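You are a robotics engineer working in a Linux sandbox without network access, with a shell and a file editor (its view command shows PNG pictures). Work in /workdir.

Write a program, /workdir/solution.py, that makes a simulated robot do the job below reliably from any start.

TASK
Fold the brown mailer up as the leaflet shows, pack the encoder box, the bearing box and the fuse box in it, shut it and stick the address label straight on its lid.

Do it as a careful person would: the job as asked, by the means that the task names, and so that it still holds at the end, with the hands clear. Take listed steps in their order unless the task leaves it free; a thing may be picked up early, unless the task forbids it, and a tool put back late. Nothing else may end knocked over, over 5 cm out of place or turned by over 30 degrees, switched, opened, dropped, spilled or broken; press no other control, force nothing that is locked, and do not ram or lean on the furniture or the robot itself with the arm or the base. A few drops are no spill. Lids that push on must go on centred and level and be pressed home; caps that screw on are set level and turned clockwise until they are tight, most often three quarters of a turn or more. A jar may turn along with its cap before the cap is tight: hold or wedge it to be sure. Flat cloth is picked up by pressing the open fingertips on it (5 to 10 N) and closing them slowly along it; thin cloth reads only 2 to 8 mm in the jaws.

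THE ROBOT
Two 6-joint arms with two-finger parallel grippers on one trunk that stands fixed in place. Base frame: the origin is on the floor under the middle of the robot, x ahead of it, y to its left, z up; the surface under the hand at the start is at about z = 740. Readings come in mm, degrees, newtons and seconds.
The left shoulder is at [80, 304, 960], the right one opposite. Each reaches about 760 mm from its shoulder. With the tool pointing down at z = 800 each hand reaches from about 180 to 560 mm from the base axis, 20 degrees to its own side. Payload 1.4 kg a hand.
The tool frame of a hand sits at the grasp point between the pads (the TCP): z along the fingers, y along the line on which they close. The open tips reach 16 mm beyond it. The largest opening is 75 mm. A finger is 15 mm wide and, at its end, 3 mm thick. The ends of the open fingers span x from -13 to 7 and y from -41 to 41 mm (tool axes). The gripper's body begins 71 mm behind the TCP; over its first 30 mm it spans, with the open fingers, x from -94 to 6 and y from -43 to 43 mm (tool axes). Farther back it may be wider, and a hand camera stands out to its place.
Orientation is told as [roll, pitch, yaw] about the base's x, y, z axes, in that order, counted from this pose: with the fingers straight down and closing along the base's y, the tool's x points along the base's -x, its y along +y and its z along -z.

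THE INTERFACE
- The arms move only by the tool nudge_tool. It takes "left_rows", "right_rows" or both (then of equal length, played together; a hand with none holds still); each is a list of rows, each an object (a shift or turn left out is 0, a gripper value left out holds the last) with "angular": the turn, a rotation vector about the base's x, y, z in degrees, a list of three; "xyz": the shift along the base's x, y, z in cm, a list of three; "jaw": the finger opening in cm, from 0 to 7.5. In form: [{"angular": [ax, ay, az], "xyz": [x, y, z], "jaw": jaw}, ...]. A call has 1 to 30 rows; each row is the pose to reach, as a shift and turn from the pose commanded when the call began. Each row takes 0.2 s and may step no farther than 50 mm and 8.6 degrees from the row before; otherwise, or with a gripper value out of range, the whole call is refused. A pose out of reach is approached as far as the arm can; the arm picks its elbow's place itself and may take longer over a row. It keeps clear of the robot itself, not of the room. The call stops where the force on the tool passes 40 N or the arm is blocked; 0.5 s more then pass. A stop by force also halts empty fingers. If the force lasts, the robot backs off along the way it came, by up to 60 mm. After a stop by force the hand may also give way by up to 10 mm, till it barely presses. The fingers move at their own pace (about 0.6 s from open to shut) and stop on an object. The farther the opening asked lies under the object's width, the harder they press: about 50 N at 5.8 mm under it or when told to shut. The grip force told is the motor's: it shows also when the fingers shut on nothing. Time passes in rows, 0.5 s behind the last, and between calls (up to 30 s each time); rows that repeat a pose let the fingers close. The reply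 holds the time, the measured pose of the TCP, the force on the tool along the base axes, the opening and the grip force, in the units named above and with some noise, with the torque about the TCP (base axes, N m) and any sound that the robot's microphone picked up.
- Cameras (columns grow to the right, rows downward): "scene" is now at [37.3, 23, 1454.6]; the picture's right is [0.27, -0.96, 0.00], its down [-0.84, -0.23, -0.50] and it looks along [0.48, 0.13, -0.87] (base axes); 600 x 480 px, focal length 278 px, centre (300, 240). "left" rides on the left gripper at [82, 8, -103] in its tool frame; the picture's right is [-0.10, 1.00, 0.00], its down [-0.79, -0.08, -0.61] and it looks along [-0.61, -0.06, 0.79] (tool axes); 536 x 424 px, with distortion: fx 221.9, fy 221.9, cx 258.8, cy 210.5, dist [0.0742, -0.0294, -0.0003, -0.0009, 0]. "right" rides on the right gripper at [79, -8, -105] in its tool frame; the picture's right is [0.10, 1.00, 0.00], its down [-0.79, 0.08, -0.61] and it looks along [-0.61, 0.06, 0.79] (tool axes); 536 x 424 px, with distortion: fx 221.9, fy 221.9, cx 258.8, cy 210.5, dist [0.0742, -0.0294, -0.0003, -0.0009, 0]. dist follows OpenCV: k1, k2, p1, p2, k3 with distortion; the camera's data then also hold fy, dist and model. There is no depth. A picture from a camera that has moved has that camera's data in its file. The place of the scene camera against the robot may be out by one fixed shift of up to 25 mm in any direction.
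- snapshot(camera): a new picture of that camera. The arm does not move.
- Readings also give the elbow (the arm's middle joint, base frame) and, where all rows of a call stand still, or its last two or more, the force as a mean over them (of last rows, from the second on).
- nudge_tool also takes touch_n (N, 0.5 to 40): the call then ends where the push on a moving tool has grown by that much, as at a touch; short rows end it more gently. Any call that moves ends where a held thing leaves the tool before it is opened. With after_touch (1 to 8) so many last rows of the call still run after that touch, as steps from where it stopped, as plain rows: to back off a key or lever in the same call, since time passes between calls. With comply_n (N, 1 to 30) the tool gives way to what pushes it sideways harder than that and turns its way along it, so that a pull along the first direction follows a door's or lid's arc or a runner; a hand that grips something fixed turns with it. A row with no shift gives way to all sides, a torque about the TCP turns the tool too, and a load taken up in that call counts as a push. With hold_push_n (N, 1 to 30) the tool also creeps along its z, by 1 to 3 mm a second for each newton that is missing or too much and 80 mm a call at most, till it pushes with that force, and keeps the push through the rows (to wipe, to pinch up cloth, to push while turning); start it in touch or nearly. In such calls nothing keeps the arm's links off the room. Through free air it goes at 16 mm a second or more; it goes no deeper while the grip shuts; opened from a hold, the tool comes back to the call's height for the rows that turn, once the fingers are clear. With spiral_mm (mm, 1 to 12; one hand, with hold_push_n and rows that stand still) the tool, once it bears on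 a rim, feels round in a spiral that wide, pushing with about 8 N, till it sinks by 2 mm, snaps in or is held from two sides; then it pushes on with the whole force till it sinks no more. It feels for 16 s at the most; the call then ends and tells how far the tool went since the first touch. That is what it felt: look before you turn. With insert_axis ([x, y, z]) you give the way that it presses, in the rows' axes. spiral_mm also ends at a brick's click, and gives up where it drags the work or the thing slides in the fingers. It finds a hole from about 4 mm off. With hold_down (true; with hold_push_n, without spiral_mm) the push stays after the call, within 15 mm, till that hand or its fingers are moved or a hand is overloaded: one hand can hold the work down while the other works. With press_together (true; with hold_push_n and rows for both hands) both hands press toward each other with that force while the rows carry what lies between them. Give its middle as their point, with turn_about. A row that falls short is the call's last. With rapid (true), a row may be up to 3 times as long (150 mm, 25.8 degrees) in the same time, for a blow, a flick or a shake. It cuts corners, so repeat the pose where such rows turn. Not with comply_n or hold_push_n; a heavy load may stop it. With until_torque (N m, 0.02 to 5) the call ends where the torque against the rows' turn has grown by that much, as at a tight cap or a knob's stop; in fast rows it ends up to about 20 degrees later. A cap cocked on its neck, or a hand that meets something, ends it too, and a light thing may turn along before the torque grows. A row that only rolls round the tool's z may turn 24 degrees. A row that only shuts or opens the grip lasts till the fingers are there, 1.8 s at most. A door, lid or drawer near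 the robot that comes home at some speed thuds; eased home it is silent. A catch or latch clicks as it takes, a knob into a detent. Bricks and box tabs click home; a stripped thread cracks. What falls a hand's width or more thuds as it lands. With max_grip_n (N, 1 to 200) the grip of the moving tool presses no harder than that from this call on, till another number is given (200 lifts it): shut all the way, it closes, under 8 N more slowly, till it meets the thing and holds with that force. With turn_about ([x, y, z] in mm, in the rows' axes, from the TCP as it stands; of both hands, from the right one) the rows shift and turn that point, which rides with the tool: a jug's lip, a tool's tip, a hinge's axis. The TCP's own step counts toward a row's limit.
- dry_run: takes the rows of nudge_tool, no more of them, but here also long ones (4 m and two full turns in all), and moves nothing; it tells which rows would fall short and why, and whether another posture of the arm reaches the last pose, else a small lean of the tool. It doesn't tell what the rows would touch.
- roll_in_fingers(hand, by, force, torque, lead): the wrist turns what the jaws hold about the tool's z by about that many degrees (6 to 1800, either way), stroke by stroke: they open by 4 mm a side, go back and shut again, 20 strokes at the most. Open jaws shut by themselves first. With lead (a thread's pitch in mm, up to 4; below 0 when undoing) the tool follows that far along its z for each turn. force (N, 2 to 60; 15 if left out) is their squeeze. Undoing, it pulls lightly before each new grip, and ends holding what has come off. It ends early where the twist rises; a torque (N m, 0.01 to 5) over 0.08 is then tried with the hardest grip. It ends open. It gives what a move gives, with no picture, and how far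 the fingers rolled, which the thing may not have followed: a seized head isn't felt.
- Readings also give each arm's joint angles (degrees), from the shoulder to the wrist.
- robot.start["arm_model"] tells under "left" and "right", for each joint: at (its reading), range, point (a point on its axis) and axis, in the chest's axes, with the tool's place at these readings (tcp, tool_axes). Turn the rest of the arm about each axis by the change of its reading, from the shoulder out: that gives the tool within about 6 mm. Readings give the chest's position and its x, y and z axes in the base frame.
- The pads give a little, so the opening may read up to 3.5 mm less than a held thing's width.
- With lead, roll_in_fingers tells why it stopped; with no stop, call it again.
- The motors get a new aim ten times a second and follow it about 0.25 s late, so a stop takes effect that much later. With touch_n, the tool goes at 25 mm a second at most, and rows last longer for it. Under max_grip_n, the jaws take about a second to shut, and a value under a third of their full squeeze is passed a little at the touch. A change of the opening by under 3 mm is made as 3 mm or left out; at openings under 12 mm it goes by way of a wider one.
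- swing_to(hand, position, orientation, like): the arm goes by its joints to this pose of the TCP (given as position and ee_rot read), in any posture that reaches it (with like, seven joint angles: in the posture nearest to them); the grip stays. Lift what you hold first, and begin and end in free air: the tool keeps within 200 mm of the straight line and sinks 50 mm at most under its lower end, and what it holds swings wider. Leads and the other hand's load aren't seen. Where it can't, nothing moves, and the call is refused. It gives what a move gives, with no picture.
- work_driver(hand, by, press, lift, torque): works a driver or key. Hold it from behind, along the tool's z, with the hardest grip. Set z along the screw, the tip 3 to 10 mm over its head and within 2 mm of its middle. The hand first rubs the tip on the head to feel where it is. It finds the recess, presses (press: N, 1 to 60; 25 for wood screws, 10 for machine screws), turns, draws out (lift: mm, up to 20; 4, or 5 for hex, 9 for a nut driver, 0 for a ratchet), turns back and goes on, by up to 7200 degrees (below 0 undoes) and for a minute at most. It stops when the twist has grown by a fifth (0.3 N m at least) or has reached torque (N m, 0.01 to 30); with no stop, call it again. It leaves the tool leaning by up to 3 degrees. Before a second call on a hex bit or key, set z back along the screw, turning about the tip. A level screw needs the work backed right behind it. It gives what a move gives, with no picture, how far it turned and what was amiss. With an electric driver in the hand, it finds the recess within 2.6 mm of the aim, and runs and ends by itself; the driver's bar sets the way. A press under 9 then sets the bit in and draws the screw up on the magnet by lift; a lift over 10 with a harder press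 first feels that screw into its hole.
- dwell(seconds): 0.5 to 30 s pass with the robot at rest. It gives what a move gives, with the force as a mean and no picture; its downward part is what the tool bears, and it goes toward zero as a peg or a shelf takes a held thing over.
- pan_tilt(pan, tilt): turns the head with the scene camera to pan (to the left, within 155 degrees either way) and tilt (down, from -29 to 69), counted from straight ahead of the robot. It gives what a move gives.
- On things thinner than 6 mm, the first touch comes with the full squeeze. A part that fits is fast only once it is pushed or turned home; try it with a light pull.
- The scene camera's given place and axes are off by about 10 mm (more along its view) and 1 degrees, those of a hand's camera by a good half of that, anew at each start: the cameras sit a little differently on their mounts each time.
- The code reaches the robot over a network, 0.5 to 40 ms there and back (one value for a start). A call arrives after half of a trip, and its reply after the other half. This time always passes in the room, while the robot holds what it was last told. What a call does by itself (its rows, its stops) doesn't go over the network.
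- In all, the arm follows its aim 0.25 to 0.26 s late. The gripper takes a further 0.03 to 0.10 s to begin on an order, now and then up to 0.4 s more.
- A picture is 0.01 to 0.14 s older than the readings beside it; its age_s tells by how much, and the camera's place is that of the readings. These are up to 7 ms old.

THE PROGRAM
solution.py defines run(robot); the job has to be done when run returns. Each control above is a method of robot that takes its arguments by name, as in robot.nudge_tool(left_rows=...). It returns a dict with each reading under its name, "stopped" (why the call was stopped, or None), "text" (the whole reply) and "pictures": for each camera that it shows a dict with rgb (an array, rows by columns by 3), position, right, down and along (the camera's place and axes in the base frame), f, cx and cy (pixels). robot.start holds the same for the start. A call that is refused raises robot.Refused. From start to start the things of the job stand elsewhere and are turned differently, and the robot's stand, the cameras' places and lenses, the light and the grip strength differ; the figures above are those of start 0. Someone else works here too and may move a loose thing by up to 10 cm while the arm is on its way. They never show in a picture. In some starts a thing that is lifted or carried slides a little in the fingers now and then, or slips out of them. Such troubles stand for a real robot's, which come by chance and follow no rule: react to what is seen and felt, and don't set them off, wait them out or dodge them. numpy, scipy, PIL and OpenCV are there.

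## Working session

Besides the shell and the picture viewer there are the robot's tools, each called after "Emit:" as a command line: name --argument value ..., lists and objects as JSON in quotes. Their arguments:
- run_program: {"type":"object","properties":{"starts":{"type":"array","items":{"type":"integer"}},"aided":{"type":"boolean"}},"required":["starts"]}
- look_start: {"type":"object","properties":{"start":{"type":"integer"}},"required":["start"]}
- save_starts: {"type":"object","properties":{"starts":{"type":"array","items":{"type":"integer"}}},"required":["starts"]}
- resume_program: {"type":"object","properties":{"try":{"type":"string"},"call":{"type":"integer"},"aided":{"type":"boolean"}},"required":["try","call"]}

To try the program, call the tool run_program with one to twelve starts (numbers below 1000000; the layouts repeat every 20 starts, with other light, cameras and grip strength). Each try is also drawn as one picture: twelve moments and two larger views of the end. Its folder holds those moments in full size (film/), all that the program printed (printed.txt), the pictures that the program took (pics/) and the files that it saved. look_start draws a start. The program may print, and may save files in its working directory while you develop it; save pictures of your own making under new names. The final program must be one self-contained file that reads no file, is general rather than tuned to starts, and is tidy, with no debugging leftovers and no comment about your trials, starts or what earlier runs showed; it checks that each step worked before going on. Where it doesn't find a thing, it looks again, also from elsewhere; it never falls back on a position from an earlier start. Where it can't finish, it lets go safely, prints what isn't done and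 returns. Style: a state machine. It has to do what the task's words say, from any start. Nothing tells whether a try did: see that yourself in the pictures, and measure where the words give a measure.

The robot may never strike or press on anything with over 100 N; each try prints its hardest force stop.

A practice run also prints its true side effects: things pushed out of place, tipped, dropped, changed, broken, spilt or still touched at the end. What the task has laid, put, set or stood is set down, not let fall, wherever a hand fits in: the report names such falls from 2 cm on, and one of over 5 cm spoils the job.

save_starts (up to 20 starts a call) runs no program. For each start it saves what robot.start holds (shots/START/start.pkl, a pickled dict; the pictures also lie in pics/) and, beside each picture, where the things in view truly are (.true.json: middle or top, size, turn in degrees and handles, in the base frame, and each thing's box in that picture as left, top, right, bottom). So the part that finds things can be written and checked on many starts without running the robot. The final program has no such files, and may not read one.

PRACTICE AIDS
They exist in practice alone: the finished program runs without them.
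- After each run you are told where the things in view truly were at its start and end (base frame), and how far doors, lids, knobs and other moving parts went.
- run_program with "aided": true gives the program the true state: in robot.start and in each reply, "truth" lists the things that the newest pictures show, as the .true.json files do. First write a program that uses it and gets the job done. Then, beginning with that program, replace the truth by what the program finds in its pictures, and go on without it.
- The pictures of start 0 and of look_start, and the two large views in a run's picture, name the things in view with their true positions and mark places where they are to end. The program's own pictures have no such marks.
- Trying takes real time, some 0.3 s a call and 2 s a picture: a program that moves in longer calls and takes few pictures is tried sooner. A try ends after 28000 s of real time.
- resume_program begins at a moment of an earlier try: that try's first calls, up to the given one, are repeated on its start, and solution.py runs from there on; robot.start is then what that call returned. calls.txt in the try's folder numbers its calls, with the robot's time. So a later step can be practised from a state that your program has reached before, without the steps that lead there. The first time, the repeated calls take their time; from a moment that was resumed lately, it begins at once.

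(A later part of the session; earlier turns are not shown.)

```bash
cd /workdir && cat src/c_camera.py src/d_mailer.py src/e_fit.py
```

```text
# ------------------------------------------------------------------- cameras

CARD_WARMTH = 0.28      # by how much log(red / blue) of the card exceeds the table's


def colour_cast(warmth, light):
    """The table's warmth in a picture that shows both the table and the card."""
    counts = np.histogram(warmth[light > np.percentile(light, 55)], np.arange(-0.3, 0.9, 0.01))[0]
    counts = np.convolve(counts, [1, 2, 3, 2, 1], "same").astype(float)
    shift = round(CARD_WARMTH * 100)
    return (counts[:-shift] * counts[shift:]).argmax() * 0.01 - 0.295


class View:
    """A picture with its lens and the pose of its camera."""

    def __init__(self, picture, cast=None):
        self.rgb = np.asarray(picture["rgb"])
        u, _, v = np.linalg.svd(np.column_stack([picture["right"], picture["down"], picture["along"]]))
        self.pose = Pose(picture["position"], u @ v)
        self.f = np.array([picture["f"], picture.get("fy", picture["f"])], float)
        self.c = np.array([picture["cx"], picture["cy"]], float)
        self.dist = np.array(picture.get("dist", np.zeros(5)), float)
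        self.soft = cv2.GaussianBlur(self.rgb.astype(np.float32), (0, 0), 0.8) + 1
        self.light = self.soft.mean(-1)
        self.warmth = np.log(self.soft[..., 0] / self.soft[..., 2])
        self.cast = float(colour_cast(self.warmth, self.light) if cast is None else cast)
        self.tint = (self.warmth - self.cast) / CARD_WARMTH         # 0 on the table, 1 on the card
        self.brown = self.soft[..., 0] - self.soft[..., 2] * float(np.exp(self.cast))
        self.shade = self.light / np.percentile(self.light, 85)
        self.open = np.ones_like(self.light)
        self.doubt = np.array([1.2] * 3 + [0.2] * 3)                # of the camera's pose: mm and degrees

    def hide(self, cloud, margin):
        """Marks the part of the picture that a convex thing covers."""
        ahead = (cloud - self.pose.p) @ self.pose.R[:, 2] > 5
        if ahead.sum() >= 3:
            hull = cv2.convexHull(np.clip(self.project(cloud[ahead]), -3000, 3000).astype(np.int32))
            cv2.fillConvexPoly(self.open, hull, 0)
            cv2.polylines(self.open, [hull], True, 0, 2 * margin)

    def card(self):
        """At half size: 1 where the picture shows card, -1 where it shows something else, 0 where it cannot tell."""
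        vote = np.clip(3 * self.tint - 1.5, -1, 1) * np.clip(self.shade * 6 - 0.8, 0, 1) * self.open
        vote[self.tint > 3.2] = 0
        return vote[::2, ::2]

    def at(self, pose):
        other = copy.copy(self)
        other.pose = pose
        return other

    def project(self, points):
        local = (np.asarray(points, float) - self.pose.p) @ self.pose.R
        depth = np.maximum(local[..., 2], 1.0)
        x, y = local[..., 0] / depth, local[..., 1] / depth
        r2 = np.minimum(x * x + y * y, 2.6)
        k1, k2, p1, p2, k3 = self.dist
        gain = 1 + r2 * (k1 + r2 * (k2 + r2 * k3))
        return np.stack([x * gain + 2 * p1 * x * y + p2 * (r2 + 2 * x * x),
                         y * gain + p1 * (r2 + 2 * y * y) + 2 * p2 * x * y], -1) * self.f + self.c

    def rays(self, pixels):
        pixels = np.asarray(pixels, float)
        lens = np.array([[self.f[0], 0, self.c[0]], [0, self.f[1], self.c[1]], [0, 0, 1]])
        flat = cv2.undistortPointsIter(pixels.reshape(-1, 1, 2), lens, self.dist, None, None, (3, 30, 1e-6))
        flat = flat.reshape(pixels.shape)
        return np.concatenate([flat, np.ones_like(flat[..., :1])], -1) @ self.pose.R.T

    def on_level(self, pixels, z):
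        rays = self.rays(pixels)
        return self.pose.p + rays * (z - self.pose.p[2]) / rays[..., 2:]

    def inside(self, pixels, border=3):
        height, width = self.light.shape
        return ((pixels >= border) & (pixels < [width - border, height - border])).all(-1)

    def sees(self, points, pixels):
        local = (points - self.pose.p) @ self.pose.R
        return self.inside(pixels) & (local[..., 2] > 0.55 * np.linalg.norm(local, axis=-1))


def sample(image, pixels, outside=np.nan):
    pixels = np.asarray(pixels, np.float32)
    grid = pixels if pixels.ndim == 3 else pixels[None]
    values = cv2.remap(image, grid[..., 0], grid[..., 1], cv2.INTER_LINEAR, borderValue=(outside,) * 4)
    return values if pixels.ndim == 3 else values[0]



# ---------------------------------------------------------------- the mailer
# Its frame lies in the middle of its floor's upper face: x along its length, y toward the lid.
# Panels are drawn where they lie in the flat blank; -1 names its left side and +1 its right.

TABLE, CARD = 740.0, 3.0
HALF_DEPTH, HALF_LENGTH, WALL = 46.5, 88.2, 73.0
EAR_HINGE, WING_HINGE, INNER_HINGE, INNER_END = 85.0, 77.0, 168.1, 239.5
LID_HINGE, TUCK_HINGE = 119.4, 209.1
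EAR = [(85, 49.7), (123, 49.7), (126.7, 53.5), (126.7, 102), (101.5, 116.5), (85, 117.7)]
WING = [(77, 122), (90, 124), (105, 130), (120, 140), (133, 153), (140.7, 161), (140.7, 180.5), (77, 202.5)]


class Panel:
    def __init__(self, name, parent, hinge, out, outline):
        self.name, self.parent = name, parent
        self.hinge = np.array([*hinge, -CARD / 2])
        self.out = np.array(out, float)
        self.outline = np.array(outline, float)
        if cv2.contourArea(self.outline.astype(np.float32), True) < 0:
            self.outline = self.outline[::-1]


def across(half):
    """An outline that is the same left and right."""
    return half + [(-x, y) for x, y in half[::-1]]


def side_panels(s):
    strip = lambda half: [(s * x, y) for x, y in half] + [(s * x, -y) for x, y in half[::-1]]
    return [
        Panel(("outer", s), "floor", (s * HALF_LENGTH, 0), s * X, strip([(88.2, 48), (161.5, 48)])),
        Panel(("top", s), ("outer", s), (s * 161.2, 0), s * X, strip([(161.2, 44), (168.1, 43.7)])),
        Panel(("inner", s), ("top", s), (s * INNER_HINGE, 0), s * X,
              strip([(168.1, 43.6), (239.4, 41.1), (239.4, 9), (243, 7)])),
        Panel(("ear", s, -1), ("wall", -1), (s * EAR_HINGE, 0), s * X, [(s * x, -y) for x, y in EAR]),
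        Panel(("ear", s, 1), ("wall", 1), (s * EAR_HINGE, 0), s * X, [(s * x, y) for x, y in EAR]),
        Panel(("wing", s), "lid", (s * WING_HINGE, 0), s * X, [(s * x, y) for x, y in WING])]


PANELS = [
    Panel("floor", None, (0, 0), X, across([(88.2, -46.5), (88.2, 46.5)])),
    Panel(("wall", -1), "floor", (0, -HALF_DEPTH), -Y, across([(85, -46.5), (85, -119), (11, -119), (8, -111), (1, -108)])),
    Panel(("wall", 1), "floor", (0, HALF_DEPTH), Y, across([(85, 46.5), (85, 119.4)])),
    Panel("lid", ("wall", 1), (0, LID_HINGE), Y, across([(77.4, 119.4), (77.4, 209.6)])),
    Panel("tuck", "lid", (0, TUCK_HINGE), Y, across([(72, 209.1), (71, 257), (69, 264), (64, 271), (57, 275)])),
] + side_panels(-1) + side_panels(1)
INDEX = {panel.name: i for i, panel in enumerate(PANELS)}


def rim_samples(spacing=4.0, phase=0.5):
    """Points on the panels' borders, the outward direction at each and the panel it belongs to."""
    points, outward, owner = [], [], []
    for i, panel in enumerate(PANELS):
        for a, b in zip(panel.outline, np.roll(panel.outline, -1, 0)):
            n = int(np.linalg.norm(b - a) / spacing) + (phase == 0)
            for k in range(n):
                points.append([*(a + (b - a) * (k + phase) / n), -CARD / 2])
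                outward.append(unit([b[1] - a[1], a[0] - b[0], 0]))
                owner.append(i)
    return np.array(points), np.array(outward), np.array(owner)


def panel_map():
    """For each half millimetre of the flat blank, the panel there, or -1."""
    chart = np.full((1200, 1200), -1, np.int16)
    for i, panel in enumerate(PANELS):
        cv2.fillPoly(chart, [np.round((panel.outline + 300) * 32).astype(np.int32)], i, shift=4)
    return chart


RIM, RIM_OUT, RIM_PANEL = rim_samples()
CORNERS, _, CORNER_PANEL = rim_samples(45.0, 0.0)
PANEL_MAP = panel_map()
GRID = np.argwhere(PANEL_MAP[::36, ::36] >= 0) * 36
SKIN = np.vstack([RIM[::3], np.c_[GRID[:, ::-1] / 2 - 300, np.full(len(GRID), -CARD / 2)]])
SKIN_PANEL = np.r_[RIM_PANEL[::3], PANEL_MAP[tuple(GRID.T)]]


class Mailer:
    """Where the mailer lies and how far each of its creases is bent."""

    def __init__(self, place, angles=None):
        self.place = np.array(place, float)
        self.angles = np.zeros(len(PANELS)) if angles is None else np.array(angles, float)
        self.pose = flat_pose(place[0], place[1], TABLE + CARD, place[2])
        self.frames = [self.pose]
        for panel, angle in zip(PANELS[1:], self.angles[1:]):
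            R = turn(np.array([panel.out[1], -panel.out[0], 0]) * angle)
            self.frames.append(self.frames[INDEX[panel.parent]] * Pose(panel.hinge - R @ panel.hinge, R))
        self.origins = np.array([frame.p for frame in self.frames])
        self.axes = np.array([frame.R for frame in self.frames])

    def __getitem__(self, name):
        return self.angles[INDEX[name]]

    def frame(self, name):
        return self.frames[INDEX[name]]

    def bent(self, changes):
        angles = self.angles.copy()
        for name, angle in changes.items():
            angles[INDEX[name]] = angle
        return Mailer(self.place, angles)

    def locate(self, points, owners):
        return self.origins[owners] + np.einsum("nij,nj->ni", self.axes[owners], points)

    def skin(self):
        """Points all over what stands up from the table."""
        points = self.locate(SKIN, SKIN_PANEL)
        return points[points[:, 2] > TABLE + 2 * CARD]

    def changed(self, change):
        return Mailer(self.place + change[:3], self.angles + change[3:])

    def silhouette(self, view):
        """The pixels that it covers, at half size."""
        mask = np.zeros_like(view.light[::2, ::2], np.uint8)
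        pixels = np.round(np.clip(view.project(self.locate(CORNERS, CORNER_PANEL)), -4000, 4000) * 8).astype(np.int32)
        for i in range(len(PANELS)):
            cv2.fillPoly(mask, [pixels[CORNER_PANEL == i]], 1, shift=4)
        return mask > 0

    def covers(self, eye, rays, faces=(0, -CARD)):
        """Which rays from the eye meet the card."""
        start = np.einsum("pij,pi->pj", self.axes, eye - self.origins)[:, None]
        way = rays @ self.axes
        hit = np.zeros(len(rays), bool)
        for z in faces:
            reach = (z - start[..., 2]) / (way[..., 2] + 1e-9)
            cell = np.clip((start[..., :2] + way[..., :2] * reach[..., None] + 300) * 2 + 0.5, 0, 1199).astype(int)
            hit |= ((PANEL_MAP[cell[..., 1], cell[..., 0]] == np.arange(len(PANELS))[:, None]) & (reach > 0)).any(0)
        return hit


class Contour:
    """The points at which a view should see the card against something else."""

    def __init__(self, view, mailer):
        axes = mailer.axes[RIM_PANEL]
        eye = np.einsum("nij,ni->nj", axes, view.pose.p - mailer.origins[RIM_PANEL]) - RIM
        face = -np.sign(eye[:, 2] * (eye * RIM_OUT).sum(1))
        points = RIM + Z * face[:, None] * CARD / 2
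        world = mailer.locate(points, RIM_PANEL)
        pixels = view.project(world)
        tangent = view.project(mailer.locate(points + np.cross(Z, RIM_OUT), RIM_PANEL)) - pixels
        normal = unit(np.c_[-tangent[:, 1], tangent[:, 0]] + 1e-9)
        inward = view.project(mailer.locate(points - 0.2 * RIM_OUT - Z * face[:, None] * 0.2, RIM_PANEL)) - pixels
        normal *= -np.sign((normal * inward).sum(1, keepdims=True))
        keep = np.nonzero(view.sees(world, pixels) & (np.linalg.norm(tangent, axis=1) > 0.12))[0]
        for gap in (2.0, 5.0):
            if len(keep):
                keep = keep[~mailer.covers(view.pose.p, view.rays(pixels[keep] + gap * normal[keep]))]
        self.index, self.points, self.owners = keep, points[keep], RIM_PANEL[keep]
        self.pixels, self.normal = pixels[keep], normal[keep]
        self.weight = np.minimum(np.linalg.norm(tangent[keep], axis=1), 1) ** 0.5

    def select(self, chosen):
        for name, values in list(vars(self).items()):
            setattr(self, name, values[chosen])
        return self

    def match(self, view, reach):
        """Moves each pixel to the nearby border of the card's colour, and drops those that find none."""
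        offsets = np.arange(-reach - 2, reach + 2.01, 0.5)
        strips = self.pixels[:, None] + self.normal[:, None] * offsets[:, None]
        brown, tint, shade, free = (sample(image, strips, 0) for image in (view.brown, view.tint, view.shade, view.open))
        step = brown[:, :-6] - brown[:, 6:]
        strength = np.clip(tint[:, :-8], 0, 1) - np.clip(tint[:, 8:], 0, 1)
        strength[(np.minimum(free[:, 8:], free[:, :-8]) < 1) | (shade[:, 8:] < 0.3)] = 0
        best = (strength * (1 - 0.3 * (offsets[4:-4] / (reach + 1)) ** 2)).argmax(1)
        step = np.where(np.abs(np.arange(step.shape[1]) - 1 - best[:, None]) <= 4, step, 0)
        weight = np.maximum(step - 0.7 * step.max(1, keepdims=True), 0) + 1e-9
        self.pixels = self.pixels + self.normal * ((weight * offsets[3:-3]).sum(1) / weight.sum(1))[:, None]
        return self.select(strength[np.arange(len(best)), best] > 0.4)

    def misses(self, view, mailer):
        return ((view.project(mailer.locate(self.points, self.owners)) - self.pixels) * self.normal).sum(1)


# ------------------------------------------------- fitting it to the pictures

PIXEL_NOISE = 2.0       # of one border point, allowing for the errors that its neighbours share


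def doubts(shift=0.0, yaw=0.0, angles=()):
    """The spread of the mailer's place and of the named creases' angles."""
    doubt = np.r_[shift, shift, yaw, np.zeros(len(PANELS))]
    for name in angles:
        doubt[3 + INDEX[name]] = angles[name]
    return doubt


def slopes(function, x, step=0.05):
    value = function(x)
    return value, np.column_stack([(function(x + step * way) - value) / step for way in np.eye(len(x))])


def robust_step(misses, J, x, spread, scale):
    """The change of x that best removes the misses, outliers aside, and the information it rests on."""
    change = np.zeros(len(x))
    for _ in range(6):
        weight = 1 / (1 + ((misses + J @ change) / scale) ** 2)
        information = J.T @ (J * weight[:, None])
        change = -np.linalg.solve(information + np.diag(spread ** -2.0), J.T @ (misses * weight) + x / spread ** 2)
    return change, information


class Fit:
    """Lays the mailer onto some views, each unknown held near its guess by its spread."""

    def __init__(self, views, guess, doubt):
        self.given, self.guess, self.free = views, guess, np.nonzero(doubt)[0]
        self.spread = np.concatenate([doubt[self.free]] + [view.doubt for view in views])
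        self.x = np.zeros(len(self.spread))
        self.search()
        for reach in (9, 6, 4, 3):
            self.refine(reach)
        self.mailer, self.views = self.state(self.x)

    def state(self, x):
        change = np.zeros(3 + len(PANELS))
        change[self.free] = x[:len(self.free)]
        nudges = x[len(self.free):].reshape(-1, 6)
        return self.guess.changed(change), [v.at(v.pose.nudged(six)) for v, six in zip(self.given, nudges)]

    def search(self):
        """Tries the doubtful unknowns one by one for the silhouette that holds the most card."""
        votes = [view.card() for view in self.given]

        def score(x):
            mailer, views = self.state(x)
            held = sum(vote[mailer.silhouette(view)].sum() for vote, view in zip(votes, views))
            return held - 5 * ((x / self.spread) ** 2).sum()

        best = score(self.x)
        for share in (0.8, 0.4, 0.2, 0.1):
            for i in np.nonzero(self.spread * share > 0.7)[0]:
                tries = [self.x + np.eye(len(self.x))[i] * self.spread[i] * share * k for k in (-3, -2, -1, 1, 2, 3)]
                scores = [score(x) for x in tries]
                if max(scores) > best:
                    best, self.x = max(scores), tries[int(np.argmax(scores))]

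    def refine(self, reach):
        mailer, views = self.state(self.x)
        expected = [Contour(view, mailer) for view in views]
        self.expected = sum(len(c.index) for c in expected)
        self.contours = [c.match(view, reach) for c, view in zip(expected, views)]

        def misses(x):
            mailer, views = self.state(x)
            return np.concatenate([c.misses(v, mailer) * c.weight for c, v in zip(self.contours, views)]) / PIXEL_NOISE

        value, J = slopes(misses, self.x)
        change, self.information = robust_step(value, J, self.x, self.spread, reach / 4 / PIXEL_NOISE)
        self.x = self.x + change
        self.agreeing = int((np.abs(value + J @ change) * PIXEL_NOISE < 1).sum())

    def spread_left(self):
        """How uncertain the mailer's place and angles still are."""
        variance = np.diag(np.linalg.inv(self.information + np.diag(self.spread ** -2.0)))
        left = np.zeros(3 + len(PANELS))
        left[self.free] = np.sqrt(variance[:len(self.free)])
        return left


# --------------------------------------------------------------- calibration

FINGER_CORNERS = np.array([[5.1, -39.6, 16], [5.1, 39.6, 16]])      # the open fingers' points as their camera sees them


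def find_fingertip(view, near):
    """The pixel of a dark finger's point near an expected pixel, or NaN."""
    x0, y0 = np.round(near).astype(int) - [30, 35]
    patch = cv2.resize(view.light[y0:y0 + 75, x0:x0 + 60], None, fx=4, fy=4, interpolation=cv2.INTER_CUBIC)
    dark, bright = np.percentile(patch[-40:], 15), np.percentile(patch[:60], 50)
    labels = cv2.connectedComponents((patch < (dark + bright) / 2).astype(np.uint8))[1]
    roots = labels[-1][labels[-1] > 0]
    if bright > 1.8 * dark and len(roots):
        ys, xs = np.nonzero(labels == np.bincount(roots).argmax())
        top = ys.min()
        if top >= 4 and np.ptp(xs[ys < top + 30]) <= 70:
            return (np.array([xs[ys < top + 8].mean(), top - 0.5]) + 0.5) / 4 - 0.5 + [x0, y0]
    return np.full(2, np.nan)


class Sighting:
    """Where a hand's camera was against the flat blank, and how well the picture tells it."""

    def __init__(self, arm, view, blank):
        self.arm, self.joints, self.view = arm, view.joints, view
        fit = Fit([view], blank, doubts())
        self.camera, self.agreeing = blank.pose.inv() * fit.views[0].pose, fit.agreeing
        spread = np.linalg.inv(fit.information + 1e-4 * np.eye(6)) + np.diag([0.3] * 3 + [0.06] * 3) ** 2
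        self.weight = np.linalg.cholesky(np.linalg.inv(spread)).T
        expected = view.at(arm.mount.nudged(arm.errors[12:])).project(FINGER_CORNERS)
        self.tips = np.array([find_fingertip(view, pixel) for pixel in expected])

    def misses(self, errors, blank):
        tips = self.view.at(self.arm.mount.nudged(errors[12:])).project(FINGER_CORNERS) - self.tips
        pose = self.arm.camera(self.joints, errors).minus(blank.pose * self.camera)
        return np.r_[self.weight @ pose, np.nan_to_num(tips).ravel() / 1.5]


def calibrate(arms, sightings, blank):
    """Sets the arms' errors to agree with the sightings; returns the blank's place and the typical miss."""
    spread = np.r_[30, 30, 10, np.tile(ERROR_SPREAD, len(arms))]
    errors = lambda x: dict(zip(arms, x[3:].reshape(len(arms), -1) + USUAL_ERRORS))

    def misses(x):
        placed, each = Mailer(blank.place + x[:3]), errors(x)
        return np.concatenate([s.misses(each[s.arm], placed) for s in sightings])

    x = np.zeros(len(spread))
    for scale in (50, 10, 3, 2):
        value, J = slopes(misses, x)
        x = x + robust_step(value, J, x, spread, scale)[0]
    for arm in arms:
        arm.errors = errors(x)[arm]
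    return Mailer(blank.place + x[:3]), float(np.median(np.abs(misses(x).reshape(-1, 10)[:, :6])))
```

```bash
cd /workdir && cat src/f_work.py src/g_plan.py
```

```text
# ------------------------------------------------------- working on the card

TIP = np.array([1.0, 0, 16])        # the middle of the fingers' ends
OUTER, INNER = 1, -1
CREASE = 0.6                        # N mm with which each millimetre of a crease resists


def ray(angle):
    """The direction of a flap that is bent by this angle, as (inward, up)."""
    return np.array([-cosd(angle), sind(angle)])


def blend(keys, rows):
    """Rows of numbers that lead evenly from each key to the next."""
    keys = np.array(keys, float)
    return [a + (b - a) * (i + 1) / rows for a, b in zip(keys, keys[1:]) for i in range(rows)]


class Bench:
    """One hand's work across a crease of the mailer, told as (inward, up) from a point on the crease.

    The fingers close in that plane. The hand is the one whose camera then faces the robot."""

    def __init__(self, rig, mailer, hinge, out, camera_side):
        self.rig, self.origin = rig, mailer.pose([*hinge, -CARD / 2])
        self.axes = np.array([-mailer.pose.R @ out, Z])
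        self.camera_side = mailer.pose.R @ camera_side
        self.arm, self.other = (rig.left, rig.right)[::1 if np.cross(out, camera_side)[2] > 0 else -1]

    def hand(self, at, lean, width=0.0, pad=OUTER):
        """The tool's pose with one pad's end at a point and the hand's top leaning outward."""
        R = tool_axes(np.array([sind(lean), -cosd(lean)]) @ self.axes, self.camera_side)
        middle = np.asarray(at) + pad * width / 2 * np.array([cosd(lean), sind(lean)])
        return Pose(self.origin + middle @ self.axes - R @ TIP, R)

    def pad(self, pad):
        """Where one pad's end is now."""
        pose = self.arm.pose
        across = self.axes @ pose.R[:, 1]
        return self.axes @ (pose(TIP) - self.origin) - pad * self.arm.width / 2 * across * np.sign(across[0])

    def step(self, at, lean, width=0.0, pad=OUTER, jaw=None, push=(0, 0)):
        return Step(self.hand(at, lean, width, pad), jaw, np.asarray(push, float) @ self.axes)

    def play(self, steps, settle=1, **options):
        return self.rig.play({self.arm: steps}, settle, **options)

    def enter(self, step, drop=30, jaw=0):
        above = step.pose.shifted(Z * drop)
        self.rig.reach(self.arm, above, jaw)
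        self.play(line(above, step.pose, mm=12))

    def rise(self, height=40):
        self.play(line(self.arm.goal, self.arm.goal.shifted(Z * height), mm=20), 0)

    def hold(self, inward, lean, aside=0.0, force=18):
        """The other hand presses the card down with its closed fingers, leaning away."""
        pose = self.hand((inward, CARD / 2), -lean).shifted(self.camera_side * aside)
        self.rig.reach(self.other, pose.shifted(Z * 25), 0)
        steps = line(pose.shifted(Z * 25), pose.shifted(-3 * Z), mm=8)
        self.rig.play({self.other: steps + [Step(steps[-1].pose, push=-Z * force * k) for k in (0.5, 1)]}, 1)

    def let_go(self):
        pose = self.other.pose
        self.rig.play({self.other: [Step(pose)] + line(pose, pose.shifted(Z * 30))})

    def crack(self, length, width, tilt=42, force=22):
        """Breaks a flat crease: one pad takes the flap's edge, the other presses inside the crease, the hand tips inward."""
        table = -CARD / 2
        outer = lambda gap, lean=7, up=0, **how: self.step((-length - gap, table + up), lean, width, **how)
        self.enter(outer(8, up=12), jaw=width)
        self.play(line(self.arm.goal, outer(8).pose, mm=5) + [outer(8, push=(0, -3))]
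                  + [outer(gap, push=(2.5, -2.5)) for gap in (4, 0, -3, -4)])
        gap = -length - self.pad(OUTER)[0]
        self.play([outer(gap, lean, push=(0, -force * k)) for lean, k in ((5, 0.15), (3, 0.2), (2.3, 0.35), (2.3, 0.5))])
        at = np.array([self.pad(INNER)[0], CARD / 2])
        inner = lambda lean, width, k, jaw=None, off=(0, 0): self.step(at + off, lean, width, INNER, jaw, (0, -force * k))
        self.play([inner(2.3, width, 0.7, width - 4), inner(1.3, width - 1, 1), inner(0.3, width - 1, 1),
                   inner(-0.7, width - 2, 1, width - 11)], 2, max_grip_n=8)
        at[0], held = self.pad(INNER)[0], self.arm.width
        self.play([inner(-lean, held, 1) for lean in np.linspace(3, tilt, round(tilt / 3.5))])
        loose = min(self.arm.width + 3.5, 75)
        self.play([inner(-tilt, self.arm.width, 0.35)], 0)
        self.play([inner(-tilt, loose, 0.2, loose), inner(-tilt, loose, 0, off=(0, 2)), inner(-tilt, loose, 0, off=(-2, 6))]
                  + [inner(-tilt + 4 * i, loose, 0, off=(-2 - 2 * i, 6 + 13 * i)) for i in (1, 2, 3)], 0, max_grip_n=200)

    def behind(self, angle, radius, lean, push=0.0, base=(0, 0)):
        """The closed fingers' ends on the back of a flap."""
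        at = base + ray(angle) * radius - ray(angle + 90) * (CARD / 2 + 3)
        return self.step(np.maximum(at, [-999, 2.5]), lean, jaw=0, push=ray(angle + 90) * push)

    def sweep(self, keys, crease, rows=5):
        """Turns a cracked flap with the closed fingers; the keys are (angle, radius, lean)."""
        self.enter(self.behind(*keys[0]))
        rows = np.array([keys[0]] + blend(keys, rows))
        self.play([self.behind(*row, 1.2 * CREASE * crease / row[1] * (row[0] > last[0])) for last, row in zip(rows, rows[1:])])


def bench_for(rig, mailer, flap):
    """The bench at a flap's crease, the flap's length and the opening that spans it."""
    kind, s, e = (*flap, 0, 0)[:3] if isinstance(flap, tuple) else (flap, 1, 0)
    hinge, out, camera_side, length, width = {
        "wing": ((s * WING_HINGE, 170.5), s * X, -Y, 63.7, 69),
        "ear": ((s * EAR_HINGE, e * 80), s * X, -Y, 41.7, 52),
        "inner": ((s * INNER_HINGE, -24), s * X, s * Y, 71.3, 74),
        "tuck": ((-15, TUCK_HINGE), Y, -X, 65.9, 70),
        "wall": ((-30, s * HALF_DEPTH), s * Y, -X, 72.5, 75)}[kind]
    return Bench(rig, mailer, hinge, out, camera_side), length, width


def crack(rig, mailer, flap, swap):
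    bench, length, width = bench_for(rig, mailer, flap)
    if swap:
        bench.arm = bench.other
    bench.crack(length, width, 27 if "inner" in flap else 42)


def fold_tuck(rig, mailer):
    bench = bench_for(rig, mailer, "tuck")[0]
    bench.hold(72, 36)
    bench.sweep([(0, 84, 40), (0, 50, 40), (45, 48, 40), (90, 44, 40), (135, 38, 36), (178, 32, 34)], 144)
    bench.play([bench.behind(180, 32, 34, 7)], 2)
    bench.play([bench.behind(*row) for row in blend([(180, 32, 34), (130, 36, 34), (80, 42, 35)], 4)], 0)
    bench.rise()
    bench.let_go()


def raise_back(rig, mailer):
    """Gets under the cracked tuck flap and lifts the lid by it, which bends the back wall's crease."""
    bench = Bench(rig, mailer, (-15, HALF_DEPTH), Y, -X)
    bench.hold(74, 42)
    bench.sweep([(0, 245, 40), (0, 204, 40), (20, 209, 40), (50, 209, 42), (80, 185, 42), (105, 130, 40), (131, 105, 36)], 170)
    bench.play([bench.behind(*row) for row in blend([(131, 105, 36), (90, 130, 42), (58, 190, 42), (48, 240, 42)], 3)], 0)
    bench.let_go()


def raise_front(rig, mailer, top=116):
    bench = bench_for(rig, mailer, ("wall", -1))[0]
    bench.hold(48, 18)
    bench.sweep([(0, 90, 40), (0, 60, 40), (45, 58, 42), (85, 56, 42), (top, 56, 36)], 170)
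    bench.play([bench.behind(*row) for row in blend([(top, 56, 36), (80, 58, 42), (45, 66, 42), (35, 90, 42)], 3)], 0)
    bench.rise()
    bench.let_go()


def pinch_front(rig, mailer, arm):
    """Takes the leaning front wall between the fingers and sets it upright."""
    bench = bench_for(rig, mailer, ("wall", -1))[0]
    bench.arm, angle = arm, mailer["wall", -1]
    at = lambda angle, lean, width: bench.step(ray(angle) * 38, lean, jaw=width)
    bench.enter(at(angle, 10, 60), drop=60, jaw=60)
    bench.play([at(*row) for row in blend([(angle, 10, 60), (80, 10, 8), (80, 10, 0)], 4)], 2)
    bench.play([Step(at(a, 90 - a, 0).pose.shifted(-5 * Z), push=-3 * Z) for a in (83, 87, 90)])
    return bench


def carry(rig, arm, start, end):
    """Slides the mailer, which the hand holds, from one pose to another."""
    grip, way = start.inv() * arm.goal, end.minus(start)
    n = int(max(abs(way[5]) / 6, np.linalg.norm(way[:3]) / 20)) + 1
    rig.play({arm: [Step(start.nudged(way * (k + 1) / n) * grip, push=-2 * Z) for k in range(n)]}, 1)


def drop_front(rig, mailer, arm, angle=50):
    bench = bench_for(rig, mailer, ("wall", -1))[0]
    bench.arm = arm
    bench.play([bench.step(ray(a) * 33, 0, jaw=width) for a, width in blend([(90, 0), (80, 25), (angle, 70)], 3)])
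    bench.rise(70)


def side_bench(rig, mailer, s, aside=0.0):
    return Bench(rig, mailer, (s * HALF_LENGTH, aside), s * X, s * Y)


def ear_path(mailer, s, e):
    """The steps that bring the closed fingers behind an ear, turn it inward and take them away again."""
    ear, wall = ("ear", s, e), ("wall", e)
    outward, behind_wall = mailer.pose.R @ (s * X), mailer.pose.R @ (e * Y)
    R = tool_axes(-sind(41) * outward - cosd(41) * Z, Z)

    def behind(angle, radius=28, gap=0.0, load=1.0):
        risen = load * np.interp(angle, (0, 15, 60, 105), (0, 1, 0.9, 0.1)) * np.clip(78 - mailer[wall], 0, 24)
        frame = mailer.bent({wall: mailer[wall] + risen, ear: angle}).frame(ear)
        normal = frame.R[:, 2]
        gap += CARD + np.abs(normal @ R[:, :2]) @ [8, 3]
        at = frame([s * (EAR_HINGE + radius), e * (HALF_DEPTH + 38), -gap])
        return Step(Pose(at - R @ TIP, R), 0, 1.5 * load * min(angle / 15, 1) * normal)

    start = behind(0, 32).pose.shifted(24 * behind_wall)
    beside = start.shifted(40 * outward + 25 * Z)
    off = behind(50, 30, 6, 0.3).pose
    return ([Step(beside)] + line(beside, start, mm=15),
            line(start, behind(0).pose, mm=10) + [behind(angle) for angle in np.linspace(7, 112, 16)],
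            [behind(angle, load=0.6) for angle in (95, 78, 60)] + line(off, off.shifted(45 * outward + 25 * Z), mm=18))


def fold_ear(rig, mailer, s, e):
    """Pokes an ear of the leaning front or back wall inward from behind; the wall rises under the push."""
    entry, push, back = ear_path(mailer, s, e)
    rig.reach(rig.left, entry[0].pose, 0)
    rig.play({rig.left: entry[1:]}, 1)
    rig.play({rig.left: push}, 1)
    rig.play({rig.left: back})


def curl_side(rig, mailer, s):
    """Lifts a side by its cracked inner wall, then pushes it over just behind its top, which breaks that crease too.

    The finger slides toward the top only while the side is slack: under load it would fold the inner wall alone."""
    bench = side_bench(rig, mailer, s, 5 * s)

    def behind(outer, top, inner, radius, width=0.0, force=0.0):
        angle = outer + top + inner
        normal = ray(angle + 90)
        at = WALL * ray(outer) + 7 * ray(outer + top) + radius * ray(angle) - normal * (1.5 + 3 * abs(sind(angle + 43)))
        return bench.step(np.maximum(at, [-999, 1.5]), 43, width, INNER, width, normal * force)

    lift = [(0, 0, 0, 88, 0, 0), (0, 0, 0, 60, 0, 0), (15, 4, 15, 58, 0, 0.4), (42, 6, 19, 58, 0, 0.5), (74, 8, 22, 59, 0, 0.6)]
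    deeper = [lift[-1], (44, 0, 10, 55, 0, 0), (46, 0, 10, 19, 0, 0)]
    over = [deeper[-1], (66, 3, 13, 19, 20, 0.3), (87, 5, 17, 20, 46, 0.5), (99, 9, 22, 22, 48, 0.5)]
    bench.enter(behind(*lift[0]))
    for keys in (lift, deeper, over):
        bench.play([behind(*row) for row in blend(keys, 4)])
    down = [(24, 92, 43, 48), (39, 78, 35, 54), (34, 62, 20, 46), (31, 47, 10, 38)]
    for k in range(3): bench.play([bench.step((inward, up), lean, width, INNER, width) for inward, up, lean, width in blend(down[k:k+2], 3)])
    return bench


def seat_tab(bench):
    """Pinches the doubled wall until its tab stands over the slot and strokes it down; tells whether it clicked."""
    on = lambda up, width, push=0, inward=-1.5: bench.step((inward, up), 0, width, jaw=width, push=(0, -push))
    bench.play([on(12, 32, inward=-4), on(12, 26, inward=-3), on(12, 21), on(15, 16), on(19, 16)])
    clicks = bench.rig.clicks
    for width in (9, 10, 8, 9, 7, 9):
        clicked = bench.rig.clicks > clicks
        bench.play([on(up, width, push) for up, push in ((19, 1), (16, 2), (13, 3), (9, 4), (6, 5))], 2)
        bench.play([on(up, 16) for up in (10, 14, 19)])
        if clicked:
            break
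    return bench.rig.clicks > clicks


def wall_grip(s, camera_side, aside=0.0):
    """The tool's pose, in the mailer's frame, with the fingers on either side of a locked side wall."""
    R = tool_axes(-Z, camera_side * Y)
    return Pose([s * (HALF_LENGTH - 0.5), aside, 45] - R @ TIP, R)


def take_wall(rig, arm, pose):
    rig.reach(arm, pose.shifted(45 * Z), 40)
    rig.play({arm: line(arm.goal, pose, mm=14) + [Step(pose, 20), Step(pose, 14)]})
    rig.play({arm: [Step(pose, 0)]}, 2, max_grip_n=25)


def leave_wall(rig, arm):
    pose = arm.goal
    rig.play({arm: [Step(pose, 34)] * 2 + line(pose, pose.shifted(45 * Z), mm=18)}, max_grip_n=200)


def lift_over(rig, arm, start, end, height):
    """Carries the mailer, which the hand holds, through the air from one pose to another."""
    grip, way = start.inv() * arm.goal, end.minus(start)
    n = int(max(abs(way[5]) / 7, np.linalg.norm(way[:3]) / 25)) + 1
    poses = [(start.nudged(way * k / n) * grip).shifted(height * Z) for k in range(n + 1)]
    rig.play({arm: line(arm.goal, poses[0], mm=20) + [Step(pose) for pose in poses[1:]]}, 1)
    rig.play({arm: line(poses[-1], end * grip, mm=15)}, 1)


def leaning(mailer, back, right=0.0, camera_side=-X):
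    """Tool axes with the hand's top leaning toward the mailer's back and its right."""
    return mailer.pose.R @ tool_axes(-np.array([np.tan(np.radians(right)), np.tan(np.radians(back)), 1]), camera_side)


def touch(frame, point, R, face=-1, gap=0.0, push=0.0):
    """The step that brings the closed fingers' ends onto a panel's outer (-1) or inner (1) face."""
    gap += CARD / 2 + np.abs(frame.R[:, 2] @ R[:, :2]) @ [8, 3]
    return Step(Pose(frame([*point, face * gap - CARD / 2]) - R @ TIP, R), 0, -face * push * frame.R[:, 2])


def press(rig, arm, point, R, force, drop=25):
    """Sets the closed fingers down on a point and keeps them pressed there."""
    pose = Pose(point - R @ TIP, R)
    rig.reach(arm, pose.shifted(Z * drop), 0)
    steps = line(arm.goal, pose.shifted(Z * 12), mm=20) + line(pose.shifted(Z * 12), pose.shifted(-3 * Z), mm=8)
    rig.play({arm: steps + [Step(steps[-1].pose, push=-Z * force * k) for k in (0.5, 1)]}, 1)


def let_go(rig, arm, height=30):
    pose = arm.pose
    rig.play({arm: [Step(pose)] + line(pose, pose.shifted(Z * height), mm=20)})


def set_walls(rig, mailer):
    """Pushes the back and front walls upright against each other, until the ears snap under the side walls' tops."""
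    def on(e, angle, push=0.0, gap=0.0, radius=55):
        frame = mailer.bent({("wall", e): angle}).frame(("wall", e))
        return touch(frame, (-30, e * (HALF_DEPTH + radius)), leaning(mailer, e * 44), gap=gap, push=push)

    left, right = rig.left, rig.right
    press(rig, right, mailer.pose([-30, 18, 0]), leaning(mailer, -36), 18)
    start = on(1, mailer["wall", 1]).pose
    rig.reach(left, start.shifted(mailer.pose.R @ [0, 70, 0]), 0)
    rig.go(left, start, mm=15)
    rig.play({left: [on(1, a, 3) for a in np.linspace(mailer["wall", 1], 78, 5)] + [on(1, 85, push) for push in (3, 5, 7, 8)]}, 2)
    rig.play({left: [on(1, 90, 1), on(1, 90)]}, 1)
    let_go(rig, right, 30)
    rig.reach(right, on(-1, mailer["wall", -1] - 10, radius=95).pose, 0)
    rig.go(right, on(-1, mailer["wall", -1] - 5).pose, mm=12)
    rig.play({right: [on(-1, a, 2) for a in np.linspace(mailer["wall", -1], 78, 6)]}, 1)
    rig.play({arm: [on(e, angle, push) for push in (3, 5, 7, 8)] for arm, e, angle in ((left, 1, 90), (right, -1, 85))}, 2)
    rig.play({arm: [on(e, 90, gap=gap) for gap in (0, 12, 30, 50)] for arm, e in ((left, 1), (right, -1))})


def front_grip(s, lean=18.0):
    """The tool's pose, in the mailer's frame, with the fingers on either side of the upright front wall near one end."""
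    R = tool_axes([-s * sind(lean), 0, -cosd(lean)], s * X)
    return Pose([s * 30, -HALF_DEPTH, 50] - R @ TIP, R)


def fold_wing(rig, mailer, s):
    """Folds a wing of the upright lid right over, so that it springs back no farther than square."""
    arm = rig.right if s > 0 else rig.left

    def behind(angle, give, radius, back, out, gap, push):
        frame = mailer.bent({"lid": mailer["lid"] + give, ("wing", s): angle}).frame(("wing", s))
        return touch(frame, (s * (WING_HINGE + radius), LID_HINGE + 48), leaning(mailer, back, s * out, -s * X), gap=gap, push=push)

    over = [(0, 0, 48, 6, 40, 20, 0), (0, 0, 48, 6, 40, 0, 0), (25, 8, 49, 4, 42, 0, 1.8), (65, 5, 49, 0, 44, 0, 1.8),
            (105, -2, 48, -8, 47, 0, 1.3), (145, -6, 45, -21, 50, 0, 1.2), (176, -14, 42, -28, 50, 0, 1.7)]
    back = [(140, -4, 46, -15, 49, 0, 0), (80, 0, 48, 0, 45, 8, 0)]
    start = behind(*over[0]).pose
    rig.reach(arm, start.shifted(-30 * start.R[:, 2]), 0)
    rig.go(arm, start, mm=15)
    rig.play({arm: [behind(*row) for row in blend(over, 4)]}, 15)
    rig.play({arm: [behind(*row) for row in blend(over[-1:] + back, 4)]})
    rig.go(arm, arm.goal.shifted(-35 * arm.goal.R[:, 2]))


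def open_lid(rig, mailer, most=-80):
    """Hooks the tuck flap from the side and bends the lid back."""
    def hook(angle, gap=0.0, push=0.0):
        frame = mailer.bent({"lid": angle, "tuck": mailer["tuck"] + max(angle - mailer["lid"], -25) / 5}).frame("tuck")
        R = leaning(mailer, np.interp(angle, (-60, 0), (0, -12)), np.interp(angle, (-60, 0), (-25, -42)))
        return touch(frame, (-40, TUCK_HINGE + 32), R, 1, gap, push)

    start = hook(mailer["lid"], 20).pose
    rig.reach(rig.left, start.shifted(-50 * start.R[:, 2]), 0)
    rig.play({rig.left: line(rig.left.goal, start, mm=15) + [hook(a, push=1) for a in np.linspace(mailer["lid"], most, 14)]}, 1)
    rig.play({rig.left: [hook(a) for a in np.linspace(most, -30, 6)]})
    rig.go(rig.left, rig.left.goal.shifted(40 * Z))


def bend_tuck(rig, mailer, lid=-108, most=122):
    """Takes the tuck flap by its edge and leads it down behind the box, which bends both its crease and the lid's."""
    def on(lid, tuck, width, beyond=0.0):
        frame = mailer.bent({"lid": lid, "tuck": tuck}).frame("tuck")
        R = frame.R @ tool_axes([sind(35), -cosd(35), 0], -X)
        return Step(Pose(frame([0, TUCK_HINGE + 40, -CARD / 2]) - R @ (TIP + Z * beyond), R), width)

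    start = mailer["lid"], mailer["tuck"]
    rig.reach(rig.left, on(*start, 50, 45).pose, 50)
    rig.play({rig.left: line(rig.left.goal, on(*start, 50).pose, mm=15) + [on(*start, 14)] * 2})
    rig.play({rig.left: [on(*start, 0)]}, 2, max_grip_n=20)
    rig.play({rig.left: [on(*row, 0) for row in blend([start, (lid, most)], 14)]}, 1)
    rig.take(rig.robot.dwell(seconds=10))
    rest = 0.6 * (lid + 15), 0.6 * (most - 15)
    rig.play({rig.left: [on(*row, 0) for row in blend([(lid, most), rest], 8)]})
    rig.play({rig.left: [on(*rest, 40)] * 2 + line(on(*rest, 40).pose, on(*rest, 40, 45).pose, mm=20)}, max_grip_n=200)

# ------------------------------------------------ where to put the mailer

def yielded(step):
    """Roughly the pose that has to be commanded for a step's push."""
    twist = np.cross(step.pose.R @ WRIST_TO_TCP / 1000, step.push) / STIFFNESS[-1]
    return step.pose.nudged(np.r_[2 * step.push + np.cross(twist, step.pose.R @ WRIST_TO_TCP), np.degrees(twist)])


def thinned(poses, mm=14.0, deg=6.0):
    kept = []
    for pose in poses:
        if not any(np.linalg.norm(pose.p - k.p) < mm and np.trace(pose.R.T @ k.R) > 1 + 2 * cosd(deg) for k in kept):
            kept.append(pose)
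    return kept


class Sketch:
    """Stands in for the rig and only notes the steps that some work on the mailer takes, in the mailer's frame."""

    class Hand:
        def __init__(self, side):
            self.side, self.steps, self.width = side, [], 0.0

    def __init__(self, work, mailer):
        self.left, self.right = self.Hand("left"), self.Hand("right")
        work(self, Mailer((0, 0, 0), mailer.angles))

    def reach(self, arm, pose, jaw=None):
        self.play({arm: [Step(pose, jaw)]})

    def play(self, paths, settle=0, **options):
        for arm, steps in paths.items():
            for step in steps:
                arm.width = arm.width if step.jaw is None else step.jaw
                arm.steps.append(Step(step.pose, arm.width, step.push))
            arm.pose = arm.goal = steps[-1].pose
        return True


def placed(places, points):
    """Points of the mailer's frame for each of many places (x, y, yaw)."""
    c, s = cosd(places[:, 2:]), sind(places[:, 2:])
    x, y, z = np.asarray(points, float).T
    return np.stack([places[:, :1] + c * x - s * y, places[:, 1:2] + s * x + c * y, z + 0 * c], -1)


def reach_left(arm, steps, places):
    """For each place of the mailer, the degrees that the arm has to spare over the steps."""
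    spare = np.full(len(places), 30.0)
    turns = Rotation.from_euler("z", places[:, 2:], degrees=True).as_matrix()
    for pose in thinned([yielded(step) for step in steps] + [step.pose for step in steps]):
        live = np.nonzero(spare > 0)[0]
        margin = arm.margin(Pose(placed(places[live], [pose.p])[:, 0], turns[live] @ pose.R))
        spare[live] = np.minimum(spare[live], np.where(trunk_gap(placed(places[live], pose(BULK))) > 0, margin, -1))
    return spare
```

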